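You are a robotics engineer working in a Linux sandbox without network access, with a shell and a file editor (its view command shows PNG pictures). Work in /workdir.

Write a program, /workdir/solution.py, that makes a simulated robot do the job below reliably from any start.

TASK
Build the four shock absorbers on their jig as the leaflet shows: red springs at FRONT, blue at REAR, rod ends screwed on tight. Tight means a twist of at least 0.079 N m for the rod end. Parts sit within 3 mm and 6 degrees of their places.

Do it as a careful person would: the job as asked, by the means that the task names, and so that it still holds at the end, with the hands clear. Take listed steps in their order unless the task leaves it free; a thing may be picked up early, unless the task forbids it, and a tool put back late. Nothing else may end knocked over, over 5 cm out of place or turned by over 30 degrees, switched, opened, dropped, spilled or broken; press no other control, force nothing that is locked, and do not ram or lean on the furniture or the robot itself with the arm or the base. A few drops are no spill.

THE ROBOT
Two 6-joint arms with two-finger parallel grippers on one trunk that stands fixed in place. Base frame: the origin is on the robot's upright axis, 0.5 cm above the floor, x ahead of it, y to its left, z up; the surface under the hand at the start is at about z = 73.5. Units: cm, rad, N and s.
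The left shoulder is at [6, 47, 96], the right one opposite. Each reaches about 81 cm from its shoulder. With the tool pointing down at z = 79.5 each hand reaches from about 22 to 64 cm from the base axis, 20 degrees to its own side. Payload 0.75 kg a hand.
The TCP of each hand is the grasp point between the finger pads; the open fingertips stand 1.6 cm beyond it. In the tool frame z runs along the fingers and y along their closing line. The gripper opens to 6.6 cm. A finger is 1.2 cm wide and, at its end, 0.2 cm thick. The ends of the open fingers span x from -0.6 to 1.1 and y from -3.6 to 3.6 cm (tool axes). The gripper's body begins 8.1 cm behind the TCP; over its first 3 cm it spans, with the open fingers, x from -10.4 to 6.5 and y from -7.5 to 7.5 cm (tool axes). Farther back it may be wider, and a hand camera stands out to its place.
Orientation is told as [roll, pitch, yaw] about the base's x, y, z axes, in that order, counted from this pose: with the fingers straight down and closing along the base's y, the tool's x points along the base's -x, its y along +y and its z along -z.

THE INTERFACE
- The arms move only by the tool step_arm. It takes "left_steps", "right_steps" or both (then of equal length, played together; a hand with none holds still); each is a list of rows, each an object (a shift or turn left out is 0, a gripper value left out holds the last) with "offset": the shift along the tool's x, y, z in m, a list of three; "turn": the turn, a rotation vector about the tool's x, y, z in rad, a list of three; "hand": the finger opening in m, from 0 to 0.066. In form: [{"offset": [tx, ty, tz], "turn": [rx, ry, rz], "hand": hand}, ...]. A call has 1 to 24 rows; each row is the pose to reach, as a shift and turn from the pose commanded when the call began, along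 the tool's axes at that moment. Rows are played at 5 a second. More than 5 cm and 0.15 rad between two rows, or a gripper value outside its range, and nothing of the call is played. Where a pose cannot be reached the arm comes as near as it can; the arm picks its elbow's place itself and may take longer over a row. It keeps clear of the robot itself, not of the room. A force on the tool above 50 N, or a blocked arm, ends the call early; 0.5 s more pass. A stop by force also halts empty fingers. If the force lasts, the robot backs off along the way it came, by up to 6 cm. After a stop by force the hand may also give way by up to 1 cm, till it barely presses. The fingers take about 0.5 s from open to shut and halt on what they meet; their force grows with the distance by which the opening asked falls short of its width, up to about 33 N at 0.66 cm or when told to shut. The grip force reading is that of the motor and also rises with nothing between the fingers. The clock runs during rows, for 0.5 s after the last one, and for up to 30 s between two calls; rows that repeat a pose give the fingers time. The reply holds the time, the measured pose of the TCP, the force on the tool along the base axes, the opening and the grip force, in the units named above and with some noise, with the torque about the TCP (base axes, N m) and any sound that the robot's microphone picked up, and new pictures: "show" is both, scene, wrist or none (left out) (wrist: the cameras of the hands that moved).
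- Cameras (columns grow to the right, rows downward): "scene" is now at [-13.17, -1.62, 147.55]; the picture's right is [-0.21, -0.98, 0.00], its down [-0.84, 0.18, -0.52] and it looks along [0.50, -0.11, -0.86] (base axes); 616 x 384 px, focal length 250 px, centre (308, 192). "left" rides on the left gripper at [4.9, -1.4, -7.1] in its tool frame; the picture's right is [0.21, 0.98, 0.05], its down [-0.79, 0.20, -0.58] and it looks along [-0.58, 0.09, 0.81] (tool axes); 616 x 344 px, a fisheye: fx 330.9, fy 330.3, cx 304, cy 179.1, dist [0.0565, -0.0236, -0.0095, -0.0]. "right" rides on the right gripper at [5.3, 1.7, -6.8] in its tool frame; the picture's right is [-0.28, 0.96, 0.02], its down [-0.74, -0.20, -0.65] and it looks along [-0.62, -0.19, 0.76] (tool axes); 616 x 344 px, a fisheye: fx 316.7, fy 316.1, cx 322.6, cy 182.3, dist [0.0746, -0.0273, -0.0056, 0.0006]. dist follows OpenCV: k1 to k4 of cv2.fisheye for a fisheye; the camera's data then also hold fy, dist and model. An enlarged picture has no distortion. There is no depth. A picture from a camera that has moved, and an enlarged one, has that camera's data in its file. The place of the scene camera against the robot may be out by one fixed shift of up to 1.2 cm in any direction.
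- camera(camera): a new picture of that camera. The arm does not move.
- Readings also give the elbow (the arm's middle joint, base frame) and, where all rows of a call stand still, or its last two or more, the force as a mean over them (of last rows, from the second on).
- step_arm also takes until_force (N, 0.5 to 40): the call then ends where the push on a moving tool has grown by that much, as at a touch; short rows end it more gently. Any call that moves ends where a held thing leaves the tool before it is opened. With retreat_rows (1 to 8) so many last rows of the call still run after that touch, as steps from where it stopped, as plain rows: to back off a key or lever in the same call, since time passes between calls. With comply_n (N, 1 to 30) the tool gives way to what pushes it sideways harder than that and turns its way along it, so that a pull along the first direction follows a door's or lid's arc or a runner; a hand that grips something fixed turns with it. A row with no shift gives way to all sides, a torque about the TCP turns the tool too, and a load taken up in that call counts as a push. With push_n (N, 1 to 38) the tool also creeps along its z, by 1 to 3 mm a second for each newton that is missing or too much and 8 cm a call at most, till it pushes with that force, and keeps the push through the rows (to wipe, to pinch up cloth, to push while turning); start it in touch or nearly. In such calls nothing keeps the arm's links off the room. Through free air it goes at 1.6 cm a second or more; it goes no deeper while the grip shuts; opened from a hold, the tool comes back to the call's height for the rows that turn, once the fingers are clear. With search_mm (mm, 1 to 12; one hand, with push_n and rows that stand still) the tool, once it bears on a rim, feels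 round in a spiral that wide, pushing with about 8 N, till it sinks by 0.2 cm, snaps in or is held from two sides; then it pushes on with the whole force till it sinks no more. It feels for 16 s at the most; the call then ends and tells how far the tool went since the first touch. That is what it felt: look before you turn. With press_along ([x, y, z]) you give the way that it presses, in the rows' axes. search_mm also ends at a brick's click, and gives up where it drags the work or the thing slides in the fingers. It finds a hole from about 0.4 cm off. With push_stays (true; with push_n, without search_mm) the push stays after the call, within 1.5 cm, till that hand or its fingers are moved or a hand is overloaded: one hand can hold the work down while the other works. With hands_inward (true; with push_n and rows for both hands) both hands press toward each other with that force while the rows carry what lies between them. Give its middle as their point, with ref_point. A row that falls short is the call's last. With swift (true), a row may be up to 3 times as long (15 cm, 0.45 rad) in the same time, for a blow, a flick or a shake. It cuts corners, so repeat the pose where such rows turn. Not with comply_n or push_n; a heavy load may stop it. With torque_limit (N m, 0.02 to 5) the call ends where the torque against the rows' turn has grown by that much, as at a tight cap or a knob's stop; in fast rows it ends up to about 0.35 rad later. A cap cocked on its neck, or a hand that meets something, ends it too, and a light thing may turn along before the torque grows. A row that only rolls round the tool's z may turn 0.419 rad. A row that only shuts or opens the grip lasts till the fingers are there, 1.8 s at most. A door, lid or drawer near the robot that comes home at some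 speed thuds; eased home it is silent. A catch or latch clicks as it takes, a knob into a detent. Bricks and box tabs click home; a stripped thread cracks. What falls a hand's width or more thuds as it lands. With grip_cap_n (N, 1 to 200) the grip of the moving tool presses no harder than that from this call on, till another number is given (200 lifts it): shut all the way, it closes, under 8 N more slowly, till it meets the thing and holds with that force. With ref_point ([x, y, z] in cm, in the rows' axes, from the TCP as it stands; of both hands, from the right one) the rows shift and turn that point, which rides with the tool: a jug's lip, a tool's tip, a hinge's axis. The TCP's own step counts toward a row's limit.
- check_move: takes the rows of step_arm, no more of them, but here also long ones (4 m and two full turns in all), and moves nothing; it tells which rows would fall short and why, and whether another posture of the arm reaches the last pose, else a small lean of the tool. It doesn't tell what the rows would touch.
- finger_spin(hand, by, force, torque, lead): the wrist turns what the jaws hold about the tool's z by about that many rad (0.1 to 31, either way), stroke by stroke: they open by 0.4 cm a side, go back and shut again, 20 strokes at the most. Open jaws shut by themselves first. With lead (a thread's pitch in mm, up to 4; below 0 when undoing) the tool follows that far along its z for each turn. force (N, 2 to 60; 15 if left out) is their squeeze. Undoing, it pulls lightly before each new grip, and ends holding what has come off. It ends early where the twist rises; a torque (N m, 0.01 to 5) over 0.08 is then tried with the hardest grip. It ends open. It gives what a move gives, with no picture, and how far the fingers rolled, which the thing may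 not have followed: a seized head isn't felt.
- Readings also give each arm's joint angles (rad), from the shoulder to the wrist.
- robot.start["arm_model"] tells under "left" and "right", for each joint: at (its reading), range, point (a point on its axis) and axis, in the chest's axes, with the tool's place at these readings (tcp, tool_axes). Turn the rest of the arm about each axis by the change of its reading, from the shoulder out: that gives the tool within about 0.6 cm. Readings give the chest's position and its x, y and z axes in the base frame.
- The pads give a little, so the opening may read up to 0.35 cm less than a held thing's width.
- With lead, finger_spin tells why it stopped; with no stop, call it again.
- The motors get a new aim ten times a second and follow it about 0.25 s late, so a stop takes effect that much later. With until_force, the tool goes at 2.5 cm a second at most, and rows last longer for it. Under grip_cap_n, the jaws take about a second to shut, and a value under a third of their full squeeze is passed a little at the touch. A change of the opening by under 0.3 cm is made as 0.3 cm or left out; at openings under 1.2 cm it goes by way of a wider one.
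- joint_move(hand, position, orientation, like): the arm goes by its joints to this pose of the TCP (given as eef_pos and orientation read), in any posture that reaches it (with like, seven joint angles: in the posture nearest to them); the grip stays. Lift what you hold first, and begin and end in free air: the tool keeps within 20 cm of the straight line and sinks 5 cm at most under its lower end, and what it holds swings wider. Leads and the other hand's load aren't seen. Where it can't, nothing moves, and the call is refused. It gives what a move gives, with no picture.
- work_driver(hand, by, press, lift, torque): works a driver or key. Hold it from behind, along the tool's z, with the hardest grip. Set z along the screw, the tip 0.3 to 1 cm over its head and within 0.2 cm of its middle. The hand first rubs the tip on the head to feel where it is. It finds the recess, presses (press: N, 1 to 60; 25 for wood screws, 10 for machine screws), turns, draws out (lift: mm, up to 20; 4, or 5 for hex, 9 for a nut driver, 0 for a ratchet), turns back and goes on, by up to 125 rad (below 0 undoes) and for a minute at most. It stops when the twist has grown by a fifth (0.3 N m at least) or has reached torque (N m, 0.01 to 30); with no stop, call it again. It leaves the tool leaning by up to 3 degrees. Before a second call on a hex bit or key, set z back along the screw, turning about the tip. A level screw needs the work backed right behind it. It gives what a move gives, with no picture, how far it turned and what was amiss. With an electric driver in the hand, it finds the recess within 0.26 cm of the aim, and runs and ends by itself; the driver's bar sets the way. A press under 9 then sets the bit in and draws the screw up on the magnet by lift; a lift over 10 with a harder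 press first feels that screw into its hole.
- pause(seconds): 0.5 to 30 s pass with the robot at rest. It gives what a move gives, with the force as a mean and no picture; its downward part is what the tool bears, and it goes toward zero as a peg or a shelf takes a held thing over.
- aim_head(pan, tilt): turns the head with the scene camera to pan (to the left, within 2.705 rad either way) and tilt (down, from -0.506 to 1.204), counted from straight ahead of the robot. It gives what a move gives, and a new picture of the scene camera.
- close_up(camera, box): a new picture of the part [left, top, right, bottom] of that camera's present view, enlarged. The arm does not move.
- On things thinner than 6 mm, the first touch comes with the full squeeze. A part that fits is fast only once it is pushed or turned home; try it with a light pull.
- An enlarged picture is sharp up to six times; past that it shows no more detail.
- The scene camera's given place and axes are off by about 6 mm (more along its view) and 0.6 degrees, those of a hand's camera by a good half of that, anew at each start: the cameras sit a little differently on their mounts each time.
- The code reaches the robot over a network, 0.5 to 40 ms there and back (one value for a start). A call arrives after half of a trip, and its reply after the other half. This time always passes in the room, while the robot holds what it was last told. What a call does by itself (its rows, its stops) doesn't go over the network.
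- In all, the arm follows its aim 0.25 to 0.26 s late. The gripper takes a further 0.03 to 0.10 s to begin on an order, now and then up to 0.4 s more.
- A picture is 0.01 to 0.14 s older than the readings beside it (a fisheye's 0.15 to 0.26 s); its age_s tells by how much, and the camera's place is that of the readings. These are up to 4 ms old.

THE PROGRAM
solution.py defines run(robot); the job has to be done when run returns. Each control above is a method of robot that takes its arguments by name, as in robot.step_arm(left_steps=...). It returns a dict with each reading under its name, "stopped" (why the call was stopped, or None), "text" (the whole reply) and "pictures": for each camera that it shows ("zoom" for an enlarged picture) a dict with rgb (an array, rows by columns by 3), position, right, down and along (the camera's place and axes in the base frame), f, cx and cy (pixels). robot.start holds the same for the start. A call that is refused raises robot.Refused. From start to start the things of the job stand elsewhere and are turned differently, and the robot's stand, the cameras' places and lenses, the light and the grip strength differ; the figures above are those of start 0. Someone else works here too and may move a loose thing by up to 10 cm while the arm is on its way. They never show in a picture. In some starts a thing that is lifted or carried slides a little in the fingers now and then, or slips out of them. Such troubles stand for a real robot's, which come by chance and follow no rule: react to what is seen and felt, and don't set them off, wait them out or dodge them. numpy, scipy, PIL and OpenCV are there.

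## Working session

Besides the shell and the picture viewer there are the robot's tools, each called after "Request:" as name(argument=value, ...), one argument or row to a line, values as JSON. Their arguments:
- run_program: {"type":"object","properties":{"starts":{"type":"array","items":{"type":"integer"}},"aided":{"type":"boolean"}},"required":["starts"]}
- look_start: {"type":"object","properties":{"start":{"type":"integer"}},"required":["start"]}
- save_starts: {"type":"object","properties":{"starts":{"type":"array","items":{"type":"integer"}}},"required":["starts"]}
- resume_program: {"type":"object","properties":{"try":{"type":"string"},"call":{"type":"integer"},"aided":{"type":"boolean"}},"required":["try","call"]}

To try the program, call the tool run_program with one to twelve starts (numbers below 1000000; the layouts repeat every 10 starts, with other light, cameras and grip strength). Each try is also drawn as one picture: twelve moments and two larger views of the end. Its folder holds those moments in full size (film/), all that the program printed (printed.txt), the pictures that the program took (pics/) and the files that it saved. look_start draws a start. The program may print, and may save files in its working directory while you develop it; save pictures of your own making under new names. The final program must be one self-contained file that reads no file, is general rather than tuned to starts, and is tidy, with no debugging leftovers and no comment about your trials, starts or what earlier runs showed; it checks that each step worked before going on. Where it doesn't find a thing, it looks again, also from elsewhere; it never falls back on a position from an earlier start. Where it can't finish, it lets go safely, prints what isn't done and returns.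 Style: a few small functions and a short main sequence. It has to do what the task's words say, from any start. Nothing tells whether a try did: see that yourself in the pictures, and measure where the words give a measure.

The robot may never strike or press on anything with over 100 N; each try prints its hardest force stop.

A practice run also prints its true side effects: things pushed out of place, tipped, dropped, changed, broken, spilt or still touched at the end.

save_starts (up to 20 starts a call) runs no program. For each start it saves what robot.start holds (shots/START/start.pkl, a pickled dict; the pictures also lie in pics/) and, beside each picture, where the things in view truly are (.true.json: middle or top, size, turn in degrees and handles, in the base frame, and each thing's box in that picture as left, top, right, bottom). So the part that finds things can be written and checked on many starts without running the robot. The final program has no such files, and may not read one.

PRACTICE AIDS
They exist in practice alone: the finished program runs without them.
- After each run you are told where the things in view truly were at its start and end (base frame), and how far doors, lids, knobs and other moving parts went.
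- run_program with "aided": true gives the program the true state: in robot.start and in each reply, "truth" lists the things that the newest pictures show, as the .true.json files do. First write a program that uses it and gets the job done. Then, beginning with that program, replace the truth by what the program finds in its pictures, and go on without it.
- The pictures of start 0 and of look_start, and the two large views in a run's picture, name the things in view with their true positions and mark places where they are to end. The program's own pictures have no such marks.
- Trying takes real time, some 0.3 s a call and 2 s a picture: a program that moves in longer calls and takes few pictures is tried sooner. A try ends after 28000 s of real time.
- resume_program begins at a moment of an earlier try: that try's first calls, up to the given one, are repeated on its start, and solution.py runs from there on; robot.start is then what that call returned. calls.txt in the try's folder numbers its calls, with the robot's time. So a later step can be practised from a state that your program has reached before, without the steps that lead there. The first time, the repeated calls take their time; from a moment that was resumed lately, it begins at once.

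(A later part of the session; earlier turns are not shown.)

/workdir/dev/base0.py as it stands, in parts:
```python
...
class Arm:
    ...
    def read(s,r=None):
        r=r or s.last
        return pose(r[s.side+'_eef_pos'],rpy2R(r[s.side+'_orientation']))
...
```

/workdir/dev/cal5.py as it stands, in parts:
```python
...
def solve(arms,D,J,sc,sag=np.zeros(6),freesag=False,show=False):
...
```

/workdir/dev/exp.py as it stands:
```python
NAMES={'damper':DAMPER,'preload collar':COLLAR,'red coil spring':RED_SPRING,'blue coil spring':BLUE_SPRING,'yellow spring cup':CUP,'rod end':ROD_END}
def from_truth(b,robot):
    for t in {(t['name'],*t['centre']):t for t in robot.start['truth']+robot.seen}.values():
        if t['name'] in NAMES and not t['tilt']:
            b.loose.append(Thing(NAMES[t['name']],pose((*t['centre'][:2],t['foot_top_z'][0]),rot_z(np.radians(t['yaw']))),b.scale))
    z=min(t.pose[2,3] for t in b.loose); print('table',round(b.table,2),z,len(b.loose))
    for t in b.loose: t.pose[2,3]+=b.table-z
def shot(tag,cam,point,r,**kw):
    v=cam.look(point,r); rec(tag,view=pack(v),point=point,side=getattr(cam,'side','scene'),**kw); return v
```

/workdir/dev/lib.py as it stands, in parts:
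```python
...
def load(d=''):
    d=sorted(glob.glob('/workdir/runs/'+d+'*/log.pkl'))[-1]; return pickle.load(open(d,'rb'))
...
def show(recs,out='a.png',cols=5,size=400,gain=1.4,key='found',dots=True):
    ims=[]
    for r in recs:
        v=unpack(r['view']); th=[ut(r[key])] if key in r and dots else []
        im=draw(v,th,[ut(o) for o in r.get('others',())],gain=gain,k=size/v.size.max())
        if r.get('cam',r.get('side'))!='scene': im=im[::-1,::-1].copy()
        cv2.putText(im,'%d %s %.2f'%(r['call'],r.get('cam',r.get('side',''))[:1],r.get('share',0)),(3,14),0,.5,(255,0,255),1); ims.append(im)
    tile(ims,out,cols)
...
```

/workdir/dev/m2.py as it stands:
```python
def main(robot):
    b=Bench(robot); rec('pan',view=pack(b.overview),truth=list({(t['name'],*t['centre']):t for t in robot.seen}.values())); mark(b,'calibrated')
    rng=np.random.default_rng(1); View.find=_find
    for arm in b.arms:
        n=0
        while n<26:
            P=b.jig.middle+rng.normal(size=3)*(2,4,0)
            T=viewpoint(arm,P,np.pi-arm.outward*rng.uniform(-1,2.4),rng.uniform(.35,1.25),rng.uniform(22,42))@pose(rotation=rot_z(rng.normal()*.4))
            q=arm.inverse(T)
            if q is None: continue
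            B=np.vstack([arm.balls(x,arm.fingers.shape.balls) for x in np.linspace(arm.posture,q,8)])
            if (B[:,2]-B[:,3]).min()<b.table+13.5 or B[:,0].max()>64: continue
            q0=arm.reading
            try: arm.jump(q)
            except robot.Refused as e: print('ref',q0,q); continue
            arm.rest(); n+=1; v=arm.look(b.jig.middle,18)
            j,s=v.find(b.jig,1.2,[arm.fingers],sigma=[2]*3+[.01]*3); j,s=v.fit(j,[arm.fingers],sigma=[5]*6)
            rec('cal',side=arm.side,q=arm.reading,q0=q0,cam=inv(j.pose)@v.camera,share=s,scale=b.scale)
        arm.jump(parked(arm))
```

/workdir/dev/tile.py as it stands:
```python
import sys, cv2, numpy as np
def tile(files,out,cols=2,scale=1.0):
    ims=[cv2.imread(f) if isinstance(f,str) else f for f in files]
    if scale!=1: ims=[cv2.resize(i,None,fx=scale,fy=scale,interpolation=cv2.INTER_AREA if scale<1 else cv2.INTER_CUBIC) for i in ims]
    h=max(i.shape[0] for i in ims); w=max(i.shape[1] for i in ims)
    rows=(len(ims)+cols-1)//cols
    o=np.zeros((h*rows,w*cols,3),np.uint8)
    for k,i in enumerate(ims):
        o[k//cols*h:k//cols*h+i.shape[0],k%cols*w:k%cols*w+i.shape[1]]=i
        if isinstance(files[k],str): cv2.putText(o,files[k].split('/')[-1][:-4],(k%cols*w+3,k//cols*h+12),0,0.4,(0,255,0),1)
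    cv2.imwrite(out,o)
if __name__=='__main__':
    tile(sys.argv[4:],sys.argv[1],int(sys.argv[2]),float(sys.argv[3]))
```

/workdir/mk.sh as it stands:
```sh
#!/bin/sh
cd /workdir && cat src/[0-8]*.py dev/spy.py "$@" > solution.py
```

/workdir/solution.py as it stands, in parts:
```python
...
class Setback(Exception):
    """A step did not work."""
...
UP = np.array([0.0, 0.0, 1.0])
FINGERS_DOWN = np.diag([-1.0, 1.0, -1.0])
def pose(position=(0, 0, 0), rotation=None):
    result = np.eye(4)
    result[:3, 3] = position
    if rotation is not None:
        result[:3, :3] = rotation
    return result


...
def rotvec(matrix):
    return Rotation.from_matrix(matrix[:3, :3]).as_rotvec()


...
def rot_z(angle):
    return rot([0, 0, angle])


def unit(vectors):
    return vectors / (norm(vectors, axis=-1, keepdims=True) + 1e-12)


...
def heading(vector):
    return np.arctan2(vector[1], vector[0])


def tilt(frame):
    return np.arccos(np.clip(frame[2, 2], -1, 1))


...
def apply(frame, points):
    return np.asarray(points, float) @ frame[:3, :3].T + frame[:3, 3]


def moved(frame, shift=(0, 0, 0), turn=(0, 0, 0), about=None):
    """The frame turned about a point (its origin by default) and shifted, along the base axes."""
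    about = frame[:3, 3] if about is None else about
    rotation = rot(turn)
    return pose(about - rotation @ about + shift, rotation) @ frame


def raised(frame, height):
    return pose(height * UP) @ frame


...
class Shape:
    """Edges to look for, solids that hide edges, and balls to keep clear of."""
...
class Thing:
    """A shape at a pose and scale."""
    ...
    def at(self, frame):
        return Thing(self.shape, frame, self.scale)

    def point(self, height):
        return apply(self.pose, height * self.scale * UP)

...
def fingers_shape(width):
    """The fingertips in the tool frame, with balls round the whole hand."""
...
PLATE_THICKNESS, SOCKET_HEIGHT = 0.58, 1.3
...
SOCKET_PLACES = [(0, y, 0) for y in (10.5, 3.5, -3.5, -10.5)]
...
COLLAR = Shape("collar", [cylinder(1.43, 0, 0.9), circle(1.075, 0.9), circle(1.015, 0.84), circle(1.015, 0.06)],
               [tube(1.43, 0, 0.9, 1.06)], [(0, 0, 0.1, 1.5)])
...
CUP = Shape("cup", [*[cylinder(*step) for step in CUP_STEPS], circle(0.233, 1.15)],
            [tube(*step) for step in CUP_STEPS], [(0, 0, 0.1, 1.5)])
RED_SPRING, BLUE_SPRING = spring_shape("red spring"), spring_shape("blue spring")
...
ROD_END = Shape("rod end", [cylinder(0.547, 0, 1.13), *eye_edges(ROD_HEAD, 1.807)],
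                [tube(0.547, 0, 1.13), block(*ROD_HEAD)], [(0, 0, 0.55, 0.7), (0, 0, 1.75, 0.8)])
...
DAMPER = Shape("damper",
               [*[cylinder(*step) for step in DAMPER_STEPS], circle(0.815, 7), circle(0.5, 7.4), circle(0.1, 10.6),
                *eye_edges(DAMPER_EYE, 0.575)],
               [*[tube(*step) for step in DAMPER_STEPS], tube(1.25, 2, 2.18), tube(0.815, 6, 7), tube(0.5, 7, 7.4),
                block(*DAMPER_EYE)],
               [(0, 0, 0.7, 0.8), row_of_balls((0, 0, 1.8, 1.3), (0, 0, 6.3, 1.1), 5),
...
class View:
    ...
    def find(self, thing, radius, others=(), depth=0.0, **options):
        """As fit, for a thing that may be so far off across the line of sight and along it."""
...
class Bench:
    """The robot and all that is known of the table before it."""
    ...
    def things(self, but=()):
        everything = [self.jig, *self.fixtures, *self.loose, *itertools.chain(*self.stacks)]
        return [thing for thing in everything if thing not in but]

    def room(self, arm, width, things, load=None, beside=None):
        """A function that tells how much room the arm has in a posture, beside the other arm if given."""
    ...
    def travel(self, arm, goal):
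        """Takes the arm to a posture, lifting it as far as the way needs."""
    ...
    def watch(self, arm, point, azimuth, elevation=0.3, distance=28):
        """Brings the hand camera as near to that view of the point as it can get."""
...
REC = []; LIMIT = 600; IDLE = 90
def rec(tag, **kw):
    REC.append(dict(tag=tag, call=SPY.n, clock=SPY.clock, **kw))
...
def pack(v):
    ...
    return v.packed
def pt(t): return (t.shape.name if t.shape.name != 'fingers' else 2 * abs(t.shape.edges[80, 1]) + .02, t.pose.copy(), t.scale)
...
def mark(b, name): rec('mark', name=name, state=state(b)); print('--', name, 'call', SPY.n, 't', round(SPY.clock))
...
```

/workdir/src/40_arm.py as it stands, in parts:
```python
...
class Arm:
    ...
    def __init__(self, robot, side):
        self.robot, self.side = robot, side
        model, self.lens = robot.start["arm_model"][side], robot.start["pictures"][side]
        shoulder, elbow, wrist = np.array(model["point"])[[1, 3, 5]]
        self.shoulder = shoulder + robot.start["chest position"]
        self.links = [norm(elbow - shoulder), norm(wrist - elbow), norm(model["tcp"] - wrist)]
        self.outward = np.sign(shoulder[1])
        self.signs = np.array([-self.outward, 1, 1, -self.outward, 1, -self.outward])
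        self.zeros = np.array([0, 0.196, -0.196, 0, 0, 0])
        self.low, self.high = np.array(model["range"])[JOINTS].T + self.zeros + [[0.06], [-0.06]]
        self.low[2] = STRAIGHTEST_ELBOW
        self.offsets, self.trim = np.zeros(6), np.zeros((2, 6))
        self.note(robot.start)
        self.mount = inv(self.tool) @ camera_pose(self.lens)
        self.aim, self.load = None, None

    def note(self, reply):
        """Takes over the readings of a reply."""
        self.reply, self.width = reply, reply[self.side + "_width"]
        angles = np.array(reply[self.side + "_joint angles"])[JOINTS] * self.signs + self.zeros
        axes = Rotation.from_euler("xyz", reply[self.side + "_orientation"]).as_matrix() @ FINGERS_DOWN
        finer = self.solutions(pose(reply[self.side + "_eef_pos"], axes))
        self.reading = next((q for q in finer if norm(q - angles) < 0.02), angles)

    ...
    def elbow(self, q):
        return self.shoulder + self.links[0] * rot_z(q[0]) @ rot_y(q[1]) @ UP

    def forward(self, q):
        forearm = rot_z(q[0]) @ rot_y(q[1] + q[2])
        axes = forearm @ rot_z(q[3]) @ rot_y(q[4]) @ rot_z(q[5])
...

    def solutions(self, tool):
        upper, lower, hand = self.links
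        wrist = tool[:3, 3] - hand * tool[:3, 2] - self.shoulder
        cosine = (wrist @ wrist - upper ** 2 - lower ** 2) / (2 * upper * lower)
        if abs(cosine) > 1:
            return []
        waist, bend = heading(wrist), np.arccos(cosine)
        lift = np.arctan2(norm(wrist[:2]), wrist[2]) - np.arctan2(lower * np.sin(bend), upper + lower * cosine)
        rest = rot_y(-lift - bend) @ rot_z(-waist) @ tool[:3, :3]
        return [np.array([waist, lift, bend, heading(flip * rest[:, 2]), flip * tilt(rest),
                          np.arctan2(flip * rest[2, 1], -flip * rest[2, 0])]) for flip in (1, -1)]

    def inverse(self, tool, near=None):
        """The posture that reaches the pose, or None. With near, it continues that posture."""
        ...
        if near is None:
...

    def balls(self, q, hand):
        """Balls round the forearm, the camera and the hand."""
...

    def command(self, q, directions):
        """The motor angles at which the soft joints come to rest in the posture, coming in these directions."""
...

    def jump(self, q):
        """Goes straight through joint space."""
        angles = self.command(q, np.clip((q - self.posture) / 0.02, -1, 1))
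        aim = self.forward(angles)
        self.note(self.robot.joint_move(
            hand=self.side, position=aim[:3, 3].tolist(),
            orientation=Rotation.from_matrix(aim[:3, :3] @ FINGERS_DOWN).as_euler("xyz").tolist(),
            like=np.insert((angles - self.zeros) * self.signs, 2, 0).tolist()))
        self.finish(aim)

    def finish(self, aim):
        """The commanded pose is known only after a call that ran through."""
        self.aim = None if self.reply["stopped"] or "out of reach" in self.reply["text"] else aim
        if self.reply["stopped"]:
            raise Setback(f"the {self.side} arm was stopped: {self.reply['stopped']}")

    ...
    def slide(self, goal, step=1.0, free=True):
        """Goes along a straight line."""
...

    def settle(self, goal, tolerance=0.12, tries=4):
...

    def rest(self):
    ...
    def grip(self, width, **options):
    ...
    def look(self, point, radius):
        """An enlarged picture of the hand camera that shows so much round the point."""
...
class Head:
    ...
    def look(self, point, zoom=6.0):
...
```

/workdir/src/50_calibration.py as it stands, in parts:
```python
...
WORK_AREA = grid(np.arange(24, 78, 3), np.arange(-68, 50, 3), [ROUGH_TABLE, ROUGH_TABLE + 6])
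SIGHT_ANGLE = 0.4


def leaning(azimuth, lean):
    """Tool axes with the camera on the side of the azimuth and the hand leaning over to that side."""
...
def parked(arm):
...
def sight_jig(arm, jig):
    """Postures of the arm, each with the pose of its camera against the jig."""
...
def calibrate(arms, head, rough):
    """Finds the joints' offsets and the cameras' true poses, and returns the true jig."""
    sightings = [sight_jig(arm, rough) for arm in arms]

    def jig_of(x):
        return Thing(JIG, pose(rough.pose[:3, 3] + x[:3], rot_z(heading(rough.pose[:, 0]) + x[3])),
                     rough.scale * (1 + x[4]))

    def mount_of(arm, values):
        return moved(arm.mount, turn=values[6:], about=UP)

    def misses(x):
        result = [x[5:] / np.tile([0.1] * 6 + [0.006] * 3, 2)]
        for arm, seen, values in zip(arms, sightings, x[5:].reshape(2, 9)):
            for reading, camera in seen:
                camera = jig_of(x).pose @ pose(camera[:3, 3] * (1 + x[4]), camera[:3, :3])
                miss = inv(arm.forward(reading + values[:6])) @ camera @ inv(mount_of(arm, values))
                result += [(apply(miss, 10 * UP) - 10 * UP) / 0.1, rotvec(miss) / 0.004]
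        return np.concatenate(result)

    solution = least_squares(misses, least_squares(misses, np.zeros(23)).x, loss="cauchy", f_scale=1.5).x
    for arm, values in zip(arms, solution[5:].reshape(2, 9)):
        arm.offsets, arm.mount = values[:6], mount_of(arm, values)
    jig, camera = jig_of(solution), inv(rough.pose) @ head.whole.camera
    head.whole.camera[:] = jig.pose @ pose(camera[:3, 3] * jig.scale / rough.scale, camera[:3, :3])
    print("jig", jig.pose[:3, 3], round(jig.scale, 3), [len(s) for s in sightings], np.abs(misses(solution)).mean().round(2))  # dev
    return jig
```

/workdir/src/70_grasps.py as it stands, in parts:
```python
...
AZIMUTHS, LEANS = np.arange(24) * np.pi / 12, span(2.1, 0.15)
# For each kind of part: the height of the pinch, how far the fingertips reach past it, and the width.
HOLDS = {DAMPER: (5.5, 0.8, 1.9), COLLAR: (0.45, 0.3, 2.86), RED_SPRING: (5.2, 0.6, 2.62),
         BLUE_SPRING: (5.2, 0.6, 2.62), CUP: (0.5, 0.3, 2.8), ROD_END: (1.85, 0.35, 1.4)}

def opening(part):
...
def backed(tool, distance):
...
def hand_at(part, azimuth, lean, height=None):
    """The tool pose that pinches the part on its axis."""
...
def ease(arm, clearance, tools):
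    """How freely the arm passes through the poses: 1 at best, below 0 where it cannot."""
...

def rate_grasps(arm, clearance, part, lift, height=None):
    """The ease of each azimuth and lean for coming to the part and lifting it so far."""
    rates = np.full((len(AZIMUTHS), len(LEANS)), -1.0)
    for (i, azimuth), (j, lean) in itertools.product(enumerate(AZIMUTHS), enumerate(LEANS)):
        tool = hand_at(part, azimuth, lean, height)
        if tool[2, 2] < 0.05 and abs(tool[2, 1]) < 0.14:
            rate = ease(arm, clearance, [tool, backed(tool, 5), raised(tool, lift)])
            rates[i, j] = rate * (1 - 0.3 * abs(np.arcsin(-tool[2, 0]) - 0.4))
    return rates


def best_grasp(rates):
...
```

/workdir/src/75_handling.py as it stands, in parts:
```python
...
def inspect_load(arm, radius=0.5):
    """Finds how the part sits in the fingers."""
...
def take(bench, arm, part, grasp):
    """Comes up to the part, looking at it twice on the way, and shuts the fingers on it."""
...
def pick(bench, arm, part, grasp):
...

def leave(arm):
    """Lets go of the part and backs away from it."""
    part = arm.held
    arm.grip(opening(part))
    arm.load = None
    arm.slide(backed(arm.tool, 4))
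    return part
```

```bash
cd /workdir && python3 - <<'E'
p='src/40_arm.py'; s=open(p).read()
s=s.replace("self.offsets, self.trim = np.zeros(6), np.zeros((2, 6))","self.offsets, self.shift, self.trim = np.zeros(6), np.zeros(3), np.zeros((2, 6))")
s=s.replace('finer = self.solutions(pose(reply[self.side + "_eef_pos"], axes))','finer = self.solutions(pose(reply[self.side + "_eef_pos"] + self.shift, axes))')
s=s.replace("return self.shoulder + self.links[0] * rot_z","return self.shoulder + self.shift + self.links[0] * rot_z")
s=s.replace("hand * tool[:3, 2] - self.shoulder\n","hand * tool[:3, 2] - self.shoulder - self.shift\n")
a=s.index("    def jump(self, q):"); b=s.index("    def finish(")
s=s[:a]+'''    def jump(self, q, halvings=2):
        """Goes straight through joint space, in shorter legs if the whole way is refused."""
        angles = self.command(q, np.clip((q - self.posture) / 0.02, -1, 1))
        aim = self.forward(angles)
        try:
            self.note(self.robot.joint_move(
                hand=self.side, position=(aim[:3, 3] - self.shift).tolist(),
                orientation=Rotation.from_matrix(aim[:3, :3] @ FINGERS_DOWN).as_euler("xyz").tolist(),
                like=np.insert((angles - self.zeros) * self.signs, 2, 0).tolist()))
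        except self.robot.Refused as refusal:
            print("refused", self.side, self.posture, q)  # dev
            if not halvings:
                raise Setback(f"the {self.side} arm was refused: {refusal}") from None
            for leg in ((self.posture + q) / 2, q):
                self.jump(leg, halvings - 1)
        else:
            self.finish(aim)

'''+s[b:]
open(p,'w').write(s)
p='src/50_calibration.py'; s=open(p).read()
a=s.index("    def mount_of("); b=s.index("    jig, camera = jig_of(solution)")
s=s[:a]+'''    def misses(x):
        result = [x[5:] / np.tile(ERROR_SIZES, 2)]
        for arm, mount, seen, errors in zip(arms, mounts, sightings, x[5:].reshape(2, -1)):
            arm.offsets, arm.shift, arm.mount = errors[:6], errors[6:9], moved(mount, turn=errors[9:], about=UP)
            for reading, camera in seen:
                camera = jig_of(x).pose @ pose(camera[:3, 3] * (1 + x[4]), camera[:3, :3])
                miss = inv(arm.forward(reading + arm.offsets)) @ camera @ inv(arm.mount)
                result += [(apply(miss, 15 * UP) - 15 * UP) / 0.07, rotvec(miss) / 0.003]
        return np.concatenate(result)

    solution = least_squares(misses, np.zeros(29), x_scale="jac", max_nfev=8).x
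    solution = least_squares(misses, solution, x_scale="jac", loss="cauchy", f_scale=2, max_nfev=15).x
    if np.median(np.abs(misses(solution))) > 2:
        raise Setback("the hand cameras disagree about the jig")
'''+s[b:]
s=s.replace("    sightings = [sight_jig(arm, rough) for arm in arms]\n","    sightings = [sight_jig(arm, rough) for arm in arms]\n    mounts = [arm.mount for arm in arms]\n")
s=s.replace("SIGHT_ANGLE = 0.4\n","SIGHT_ANGLE = 0.4\n# How far the six joints, the shoulder's place and the hand camera's axes are apt to be off.\nERROR_SIZES = [0.02, 0.007, 0.007, 0.1, 0.1, 0.1] + [1.0] * 3 + [0.006] * 3\n")
open(p,'w').write(s)
p='src/70_grasps.py'; s=open(p).read()
s=s.replace("DAMPER: (5.5, 0.8, 1.9)","DAMPER: (5.6, 0.7, 2.0)").replace("CUP: (0.5, 0.3, 2.8)","CUP: (0.55, 0.35, 2.8)").replace("(5.2, 0.6, 2.62)","(5.4, 0.6, 2.6)")
open(p,'w').write(s)
E
cat > src/78_fitting.py <<'E'
# ---------------------------------------------------------------- fitting parts

# Heights above the jig's plate: where each part's foot comes to sit, and where it first has to be steered in.
SEAT_HEIGHTS = {DAMPER: 0.1, COLLAR: 2.3, RED_SPRING: 3.2, BLUE_SPRING: 3.2, CUP: 8.7, ROD_END: 10.3}
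MOUTH_HEIGHTS = {DAMPER: 1.3, COLLAR: 7.1, RED_SPRING: 7.1, BLUE_SPRING: 7.1, CUP: 10.7, ROD_END: 10.7}
ROD_TIP = 10.7


def seat_of(bench, shape, socket, height=None):
    place = SOCKET_PLACES[socket] + (SEAT_HEIGHTS[shape] if height is None else height) * UP
    return Thing(shape, bench.jig.pose @ pose(place * bench.scale, rot_z(np.pi / 2)), bench.scale)


def carrying(arm, frame):
    """The tool pose that brings the held part to the pose."""
    return frame @ inv(arm.load.pose)


def sight_mouth(bench, arm, camera, socket, mouth):
    """The held part, and the mouth that it is to enter, as one of the hand cameras sees them."""
    held, stack = arm.held, bench.stacks[socket]
    view = camera.look((mouth + held.point(min(held.shape.height, 4))) / 2, 3.6 if stack else 5)
    hands = [arm.fingers, camera.fingers]
    held, share = view.find(held, 0.25 if camera is arm else 0.8, hands + stack, sigma=(0.2, 0.2, 0.2, 0.02, 0.02, 0.05))
    shift = held.middle - arm.held.middle
    around = [thing.at(moved(thing.pose, shift)) for thing in stack or [bench.jig]]
    top, top_share = view.find(around[-1], 0.6, [*hands, held, *around[:-1]], sigma=[0.2] * 3 + [0.004] * 3, centre=mouth)
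    change = top.pose @ inv(around[-1].pose)
    if len(stack) > 1:
        damper = around[0].at(change @ around[0].pose)
        damper, _ = view.find(damper, 0.1, [*hands, held, top], sigma=(0.05, 0.05, 0.01, 0.001, 0.001, 0.001), centre=mouth)
        change = damper.pose @ inv(around[0].pose)
    return held, apply(change, mouth + shift), min(share, top_share)


def find_mouth(bench, arm, socket, height):
    """The point of the socket's axis at that height, measured against the held part by both hand cameras."""
    rough = seat_of(bench, DAMPER, socket, height).pose[:3, 3]
    if bench.stacks[socket]:
        rough = bench.stacks[socket][0].point(height - SEAT_HEIGHTS[DAMPER])
    weights, sums = np.zeros((3, 3)), np.zeros(3)
    for camera in (arm, bench.other(arm)):
        held, mouth, share = sight_mouth(bench, arm, camera, socket, rough)
        if camera is arm:
            arm.load = held.at(inv(arm.tool) @ held.pose)
        ray = unit(mouth - (camera.tool @ camera.mount)[:3, 3])
        across = unit(np.cross(ray, UP))
        axes = np.array([across / 0.01, np.cross(ray, across) / (0.06 if camera is arm else 0.02), ray / 0.3])
        weights += share ** 2 * axes.T @ axes
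        sums += share ** 2 * axes.T @ axes @ (mouth - held.pose[:3, 3])
        print("   ", camera.side[0], held.pose[:3, 3] - mouth, round(share, 2), end="")  # dev
    print("  =>", -np.linalg.solve(weights, sums), "tilt", np.degrees(tilt(arm.held.pose)).round(1), SPY.n)  # dev
    return arm.held.pose[:3, 3] + np.linalg.solve(weights, sums)


def steer_in(bench, arm, socket, axes):
    """Lowers the held part onto its mouth, lifting and aiming again until it goes in. Returns the mouth's pose."""
    height, depth = MOUTH_HEIGHTS[arm.load.shape], 0.25 if arm.load.shape is ROD_END else 0.6
    mouth = pose(find_mouth(bench, arm, socket, height), axes)
    for _ in range(8):
        arm.settle(carrying(arm, raised(mouth, 0.3)), 0.1, 3)
        mouth = pose(find_mouth(bench, arm, socket, height), axes)
        if norm((arm.held.pose - mouth)[:2, 3]) > 0.13:
            continue
        arm.slide(carrying(arm, raised(mouth, -depth - 0.2)), 0.25, free=False)
        miss = arm.held.pose[:3, 3] - find_mouth(bench, arm, socket, height)
        print("  peck", (arm.held.pose - mouth)[:3, 3])  # dev
        if miss[2] < -0.6 * depth and norm(miss[:2]) < 0.25:
            return pose(arm.held.pose[:3, 3] - miss, axes)
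    raise Setback(f"the {arm.load.shape.name} does not go in")


def fit(bench, arm, socket, turns=AZIMUTHS):
    """Brings the held part over the socket and lowers it into its place."""
    shape, stack, scale = arm.load.shape, bench.stacks[socket], bench.scale
    clearance = bench.room(arm, opening(arm.load), bench.things(stack))
    above = (ROD_TIP if stack else SOCKET_HEIGHT) + 1.5
    heights = [above, MOUTH_HEIGHTS[shape], max(SEAT_HEIGHTS[shape], 5.5 * (shape is COLLAR))]

    def tools(turn):
        path = [carrying(arm, seat_of(bench, shape, socket, height).pose @ pose(rotation=rot_z(turn))) for height in heights]
        return [*path, backed(path[-1], 4)]

    turn = max(turns, key=lambda turn: ease(arm, clearance, tools(turn)) + 0.1 * ease(arm, clearance, tools(turn - 1)[-1:]) + 0.1 * ease(arm, clearance, tools(turn - 0.5)[-1:]))
    path = tools(turn)
    print("fit", arm.side, shape.name, socket, "ease", round(ease(arm, clearance, path), 2), "az", np.degrees(heading(path[0][:, 0])).round(), arm.inverse(path[1]))  # dev
    if ease(arm, clearance, path) <= 0:
        raise Setback(f"the {arm.side} arm cannot bring the {shape.name} to its place")
    mouth = path[1] @ arm.load.pose
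    bench.travel(arm, arm.inverse(raised(path[0], 1)))
    other = bench.other(arm)
    side = path[0][:3, 1] * np.sign(path[0][:3, 1] @ (other.shoulder - mouth[:3, 3]))
    bench.watch(other, mouth[:3, 3], heading(side), 0.15 if stack else 0.3, 22)
    arm.slide(path[0])
    if stack and MOUTH_HEIGHTS[shape] < ROD_TIP:
        tip = pose(find_mouth(bench, arm, socket, ROD_TIP), mouth[:3, :3])
        arm.slide(carrying(arm, raised(tip, 0.5)))
        arm.slide(carrying(arm, raised(tip, -2.6)))
    mouth = steer_in(bench, arm, socket, mouth[:3, :3])
    if shape is not ROD_END:
        depths = np.linspace(SEAT_HEIGHTS[shape] + 0.6 * (shape is COLLAR), heights[-1], 4) - heights[1]
        goals = [carrying(arm, raised(mouth, depth * scale - 0.1)) for depth in depths]
        goal = next((tool for tool in goals if ease(arm, clearance, [tool, backed(tool, 4)]) > 0.2), goals[-1])
        arm.slide(goal, 0.5, free=False)
        print("  down", (arm.tool - goal)[:3, 3])  # dev


# ---------------------------------------------------------------- dampers

def meeting_place(bench):
    return np.array([34, -2, bench.table + 13])


def present(bench, arm):
    """Holds the damper upright between the arms."""
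    clearance = bench.room(arm, arm.width, bench.things(), arm.load)
    tools = [carrying(arm, pose(meeting_place(bench), rot_z(turn))) for turn in AZIMUTHS]
    tool = max(tools, key=lambda tool: ease(arm, clearance, [tool]) + 0.3 * tool[1, 0] * arm.outward)
    bench.travel(arm, arm.inverse(tool))


def read_eye(bench, arm):
    """Has the other hand's camera tell which way the eye of the held damper is turned."""
    other = bench.other(arm)
    bench.watch(other, arm.held.point(1), heading(other.shoulder - arm.held.middle), 0.0, 21)
    view = other.look(arm.held.point(1.5), 3)
    held, _ = view.find(arm.held, 1, [arm.fingers], sigma=(0.3, 0.3, 0.3, 0.01, 0.01, 0.001))
    fits = [view.fit(held.at(held.pose @ pose(rotation=rot_z(turn))), [arm.fingers], sigma=(0.1, 0.1, 0.1, 0.01, 0.01, 0.2))
            for turn in AZIMUTHS[:12]]
    held, share = max(fits, key=lambda fit: fit[1])
    rec("eye", view=pack(view), found=pt(held), share=share, cam=other.side)  # dev
    print("eye", np.array([f[1] for f in fits]))  # dev
    arm.load = arm.load.at(arm.load.pose @ pose(rotation=rot_z(heading((inv(arm.held.pose) @ held.pose)[:, 0]))))


def hand_over(bench, giver, wishes, height):
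    """Passes the damper to the other hand, in a grasp that rates well among the wishes."""
    taker, options = bench.other(giver), []
    own = bench.room(giver, opening(giver.load), bench.things(), giver.load)
    for turn in AZIMUTHS:
        part = giver.load.at(pose(meeting_place(bench), rot_z(turn)))
        tool = carrying(giver, part.pose)
        rate = ease(giver, own, [tool, backed(tool, 6)])
        if rate > 0 and tool[1, 0] * giver.outward > 0.3 * norm(tool[:2, 0]):
            hand = Thing(Shape("hand", [np.zeros(7)], [], giver.balls(giver.inverse(tool), fingers_shape(opening(part)).balls)), pose(), 1)
            rates = rate_grasps(taker, bench.room(taker, opening(part), [*bench.things(), hand]), part, 0, height, wishes > 0)
            rates = np.minimum(np.minimum(rates, rate), wishes) + 0.1 * (rates + wishes - 2)
            options.append((rates.max(), tool, best_grasp(rates)))
    rate, tool, grasp = max(options, key=lambda option: option[0])
    print("hand over", round(rate, 2))  # dev
    bench.travel(giver, giver.inverse(tool))
    giver.rest()
    take(bench, taker, giver.held, (*grasp, height))
    leave(giver, 8)
    inspect_load(taker)


E
python3 - <<'E'
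p='/workdir/src/70_grasps.py'; s=open(p).read()
s=s.replace("part, lift, height=None):","part, lift, height=None, among=True):")
s=s.replace('''    for (i, azimuth), (j, lean) in itertools.product(enumerate(AZIMUTHS), enumerate(LEANS)):
        tool = hand_at(part, azimuth, lean, height)''','''    for i, j in np.argwhere(rates * among):
        tool = hand_at(part, AZIMUTHS[i], LEANS[j], height)''')
open(p,'w').write(s)
p='/workdir/src/75_handling.py'; s=open(p).read()
s=s.replace("def leave(arm):","def leave(arm, distance=4):").replace("arm.slide(backed(arm.tool, 4))","arm.slide(backed(arm.tool, distance), 1.5)")
open(p,'w').write(s)
E
cat > dev/m3.py <<'E'
def seat_rates(b,arm,shape,k,h=None):
    s=seat_of(b,shape,k,max(SEAT_HEIGHTS[shape],5.5*(shape is COLLAR)))
    return rate_grasps(arm,b.room(arm,opening(s),b.things(b.stacks[k])),s,3 if shape is DAMPER else 13-SEAT_HEIGHTS[shape],h)
def done(b,arm,k):
    p=leave(arm); o=b.other(arm); st=b.stacks[k]
    e=seat_of(b,p.shape,k); v=o.look(e.middle,6); f,q=v.find(e,.8,[arm.fingers,*st],sigma=[.2]*3+[.01]*3); print('seated',(f.pose-e.pose)[:3,3],round(q,2))
    st.append(e); b.travel(arm,parked(arm)); b.travel(o,parked(o)); mark(b,p.shape.name)
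def main(robot):
    b=Bench(robot); from_truth(b,robot); L,R=b.arms; k=3
    for t in b.loose: t.pose=b.overview.find(t,2,sigma=(1,1,.01,.001,.001,.001))[0].pose; t.pose[2,3]=b.table+.62*(t.shape is DAMPER)
    REC.clear(); print([(np.degrees(a.offsets),a.shift) for a in b.arms]); mark(b,'calibrated')
    p=min((t for t in b.loose if t.shape is DAMPER),key=lambda t:norm(t.middle-L.shoulder))
    r=rate_grasps(L,b.room(L,opening(p),b.things([p])),p,3); pick(b,L,p,best_grasp(r*(LEANS>.7)))
    present(b,L); read_eye(b,L); mark(b,'eye')
    w=seat_rates(b,R,DAMPER,k,3.2); hand_over(b,L,np.maximum(w,np.roll(w,12,0)),3.2); L.grip(6.6); b.travel(L,parked(L)); mark(b,'handed')
    fit(b,R,k,(0,np.pi)); done(b,R,k)
    for shape in (COLLAR,BLUE_SPRING,CUP):
        p=min((t for t in b.loose if t.shape is shape),key=lambda t:norm(t.middle-R.shoulder))
        r=rate_grasps(R,b.room(R,opening(p),b.things([p])),p,3); r=np.minimum(r,seat_rates(b,R,shape,k).max(0))+.1*r; print(r.max())
        pick(b,R,p,best_grasp(r)); fit(b,R,k); done(b,R,k)
E
./mk.sh dev/exp.py dev/m3.py; python3 -m pyflakes solution.py 2>&1 | head; python3 -c "exec(open('/workdir/solution.py').read())"
```

```text
python3.13: No module named pyflakes
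```

Request:
run_program(
  starts=[5],
  aided=true,
)

```text
start 5: the program ran to its end; ended at 180 s after 159 calls; force stops 0; side effects: the hand isn't clear of sk spring2; picture: runs/020_start5/film.png
truly, at the start (base frame, cm): damper middle [37.8, 18.1, 79.3], turned -91.0 degrees; preload collar middle [61.2, -32.0, 73.8], turned -27.0 degrees; red coil spring middle [52.8, 29.6, 76.3], turned -86.0 degrees; yellow spring cup middle [28.6, -37.2, 74.0], turned -180.0 degrees; damper middle [43.8, 20.0, 79.3], turned 12.0 degrees; preload collar middle [59.2, -22.4, 73.8], turned 172.0 degrees; red coil spring middle [60.0, 19.4, 76.3], turned -73.0 degrees; yellow spring cup middle [56.8, -45.5, 74.0], turned 34.0 degrees; damper middle [39.7, 12.0, 79.3], turned -165.0 degrees; preload collar middle [61.7, -13.2, 73.8], turned -34.0 degrees; blue coil spring middle [63.1, -4.6, 76.3], turned -110.0 degrees; yellow spring cup middle [33.2, -23.6, 74.0], turned 32.0 degrees; damper middle [45.8, 14.0, 79.3], turned -60.0 degrees; preload collar middle [25.7, -31.5, 73.8], turned 140.0 degrees; blue coil spring middle [51.5, 18.4, 76.3], turned -102.0 degrees; yellow spring cup middle [60.2, -36.7, 74.0], turned -134.0 degrees
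truly, at the end (base frame, cm): damper middle [49.4, -16.3, 79.5], turned -92.0 degrees; red coil spring middle [52.8, 29.6, 76.3], turned -86.0 degrees; yellow spring cup middle [28.6, -37.2, 74.0], turned -180.0 degrees; damper middle [43.8, 20.1, 79.3], turned 12.0 degrees; preload collar middle [59.2, -22.4, 73.8], turned 172.0 degrees; red coil spring middle [60.0, 19.4, 76.3], turned -73.0 degrees; damper middle [39.6, 12.1, 79.3], turned -165.0 degrees; preload collar middle [61.7, -13.2, 73.8], turned -34.0 degrees; blue coil spring middle [63.1, -4.6, 76.3], turned -110.0 degrees; yellow spring cup middle [33.2, -23.6, 74.0], turned 32.0 degrees; damper middle [52.1, 20.7, 74.5], turned 173.0 degrees; blue coil spring middle [54.8, 18.7, 76.3], turned -102.0 degrees; leaflet middle [81.6, -9.2, 87.4], turned -99.0 degrees; bleeding block middle [41.7, 16.1, 74.3], turned -72.0 degrees; peg strip middle [45.9, -35.0, 74.2], turned -127.0 degrees
jig [50.4  -5.27 74.37] 0.996 [6, 6] 1.85
table 73.79 73.4 16
[(array([-0.24, -0.29,  0.16,  3.24,  0.23, -2.26]), array([ 0.02, -0.31, -0.08])), (array([ 0.26, -0.  , -0.02,  2.54, -4.31,  0.27]), array([-0.27, -0.26,  0.31]))]
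-- calibrated call 61 t 59
take left damper [180.  43.] [38.04 18.46 74.23] miss [-0.03 -0.01 -0.04] 1.84
eye [0.61 0.59 0.58 0.58 0.55 0.57 0.59 0.57 0.54 0.52 0.61 0.62]
-- eye call 79 t 82
hand over -0.16
take right damper [180.  69.] [33.7  -1.84 86.76] miss [ 0.02 -0.    0.03] 1.86
-- handed call 95 t 102
fit right damper 3 ease 0.28 az -93.0 [ 0.27  1.09  1.4  -1.54 -1.11  0.7 ]
    r [ 0.01 -0.25  1.51] 0.65    l [-0.05 -0.09  1.51] 0.67  => [ 0.04 -0.12  1.48] tilt 0.5 101
    r [-0.1  -0.09  0.16] 0.6    l [-0.2  -0.05  0.18] 0.64  => [-0.09 -0.08  0.14] tilt 0.2 106
    r [-0.03 -0.08 -0.7 ] 0.54    l [-0.18  0.03 -0.66] 0.64  => [-0.02 -0.01 -0.71] tilt 0.3 109
  peck [ 0.02 -0.06 -0.7 ]
  down [0.   0.06 0.13]
seated [ 0.17 -0.11  0.12] 0.62
-- damper call 115 t 129
1.0835078780248384
take right collar [180.  26.] [ 26.68 -31.23  73.77] miss [-0.04  0.08 -0.01] 2.78
fit right collar 3 ease 1.0 az -92.0 [ 0.48  0.88  1.2   0.51  0.9  -1.36]
    r [-0.04 -0.17  1.35] 0.65    l [-0.15 -0.08  1.32] 0.65  => [-0.02 -0.11  1.32] tilt 0.3 134
    r [-0.07 -0.09  0.98] 0.7    l [-0.21  0.06  0.93] 0.6  => [-0.05  0.02  0.9 ] tilt 0.2 138
    r [-0.05 -0.12  0.32] 0.65    l [-0.36  0.04  0.3 ] 0.66  => [-0.03 -0.04  0.25] tilt 0.3 142
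    r [ 0.   -0.11 -0.76] 0.74    l [-0.27  0.02 -0.67] 0.68  => [ 0.01 -0.05 -0.72] tilt 0.2 145
  peck [ 0.03 -0.06 -0.79]
  down [-0.02  0.04 -0.08]
seated [-0.13  0.01  0.16] 0.85
-- collar call 151 t 171
0.15274866441739898
Traceback (most recent call last):
  File "solution.py", line 1093, in run
    try: main(SPY)
         ~~~~^^^^^
  File "solution.py", line 1125, in main
    pick(b,R,p,best_grasp(r)); fit(b,R,k); done(b,R,k)
    ~~~~^^^^^^^^^^^^^^^^^^^^^
  File "solution.py", line 871, in pick
    take(bench, arm, part, grasp)
    ~~~~^^^^^^^^^^^^^^^^^^^^^^^^^
  File "solution.py", line 860, in take
    part = sight(arm, part, 0.3)
  File "solution.py", line 842, in sight
    raise Setback(f"the {thing.shape.name} is not where it was expected")
<run_path>.Setback: the blue spring is not where it was expected

real time 144 cpu 18 sim 180
```

View /workdir/runs/020_start5/film.png

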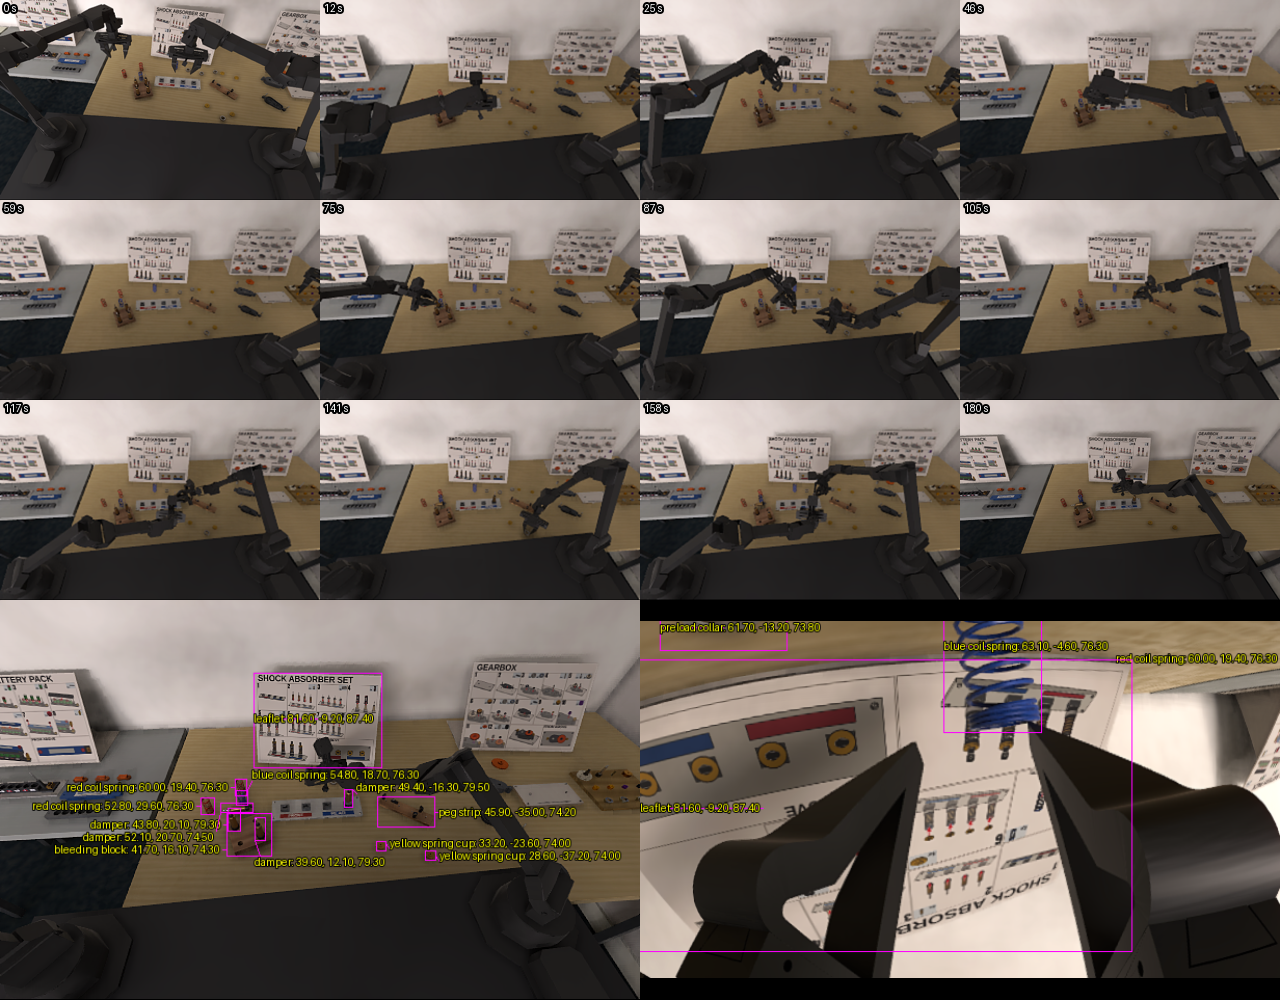

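```bash
cd /workdir/dev && cat > v.py <<'E'
from lib import *
R,C=load('020')
V=[r for r in R if 'view' in r]; print(len(V),[(i,r['call']) for i,r in enumerate(V)])
show([V[i] for i in (0,2,4,5,7,12,13,14,15,20,23,28,29,30,31,40,41,42)],cols=6,size=330)
for c in C[-6:]: print(c[0],c[1],c[3]['right_eef_pos'],c[3]['right_joint angles'])
E
python3 v.py
```

```text
43 [(0, 65), (1, 68), (2, 73), (3, 79), (4, 79), (5, 85), (6, 88), (7, 93), (8, 100), (9, 100), (10, 101), (11, 101), (12, 105), (13, 105), (14, 106), (15, 106), (16, 108), (17, 108), (18, 109), (19, 109), (20, 113), (21, 119), (22, 122), (23, 127), (24, 133), (25, 133), (26, 134), (27, 134), (28, 137), (29, 137), (30, 138), (31, 138), (32, 141), (33, 141), (34, 142), (35, 142), (36, 144), (37, 144), (38, 145), (39, 145), (40, 149), (41, 156), (42, 159)]
152 step_arm [21.43, -66.27, 103.84] [-0.859, -0.318, 0.0, 1.976, -0.045, 1.559, -0.005]
153 joint_move [58.82, -3.41, 89.52] [0.731, 0.757, 0.0, 1.347, 1.131, -0.154, -1.012]
154 joint_move [58.55, -4.81, 82.09] [0.733, 0.874, 0.0, 1.349, 1.124, -0.215, -1.004]
155 pause [58.53, -4.79, 81.98] [0.733, 0.876, 0.0, 1.351, 1.105, -0.216, -0.984]
157 step_arm [60.75, -3.84, 80.33] [0.716, 0.979, 0.0, 1.194, 1.325, -0.175, -1.216]
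158 step_arm [60.76, -3.87, 80.28] [0.716, 0.981, 0.0, 1.192, 1.339, -0.175, -1.234]
```

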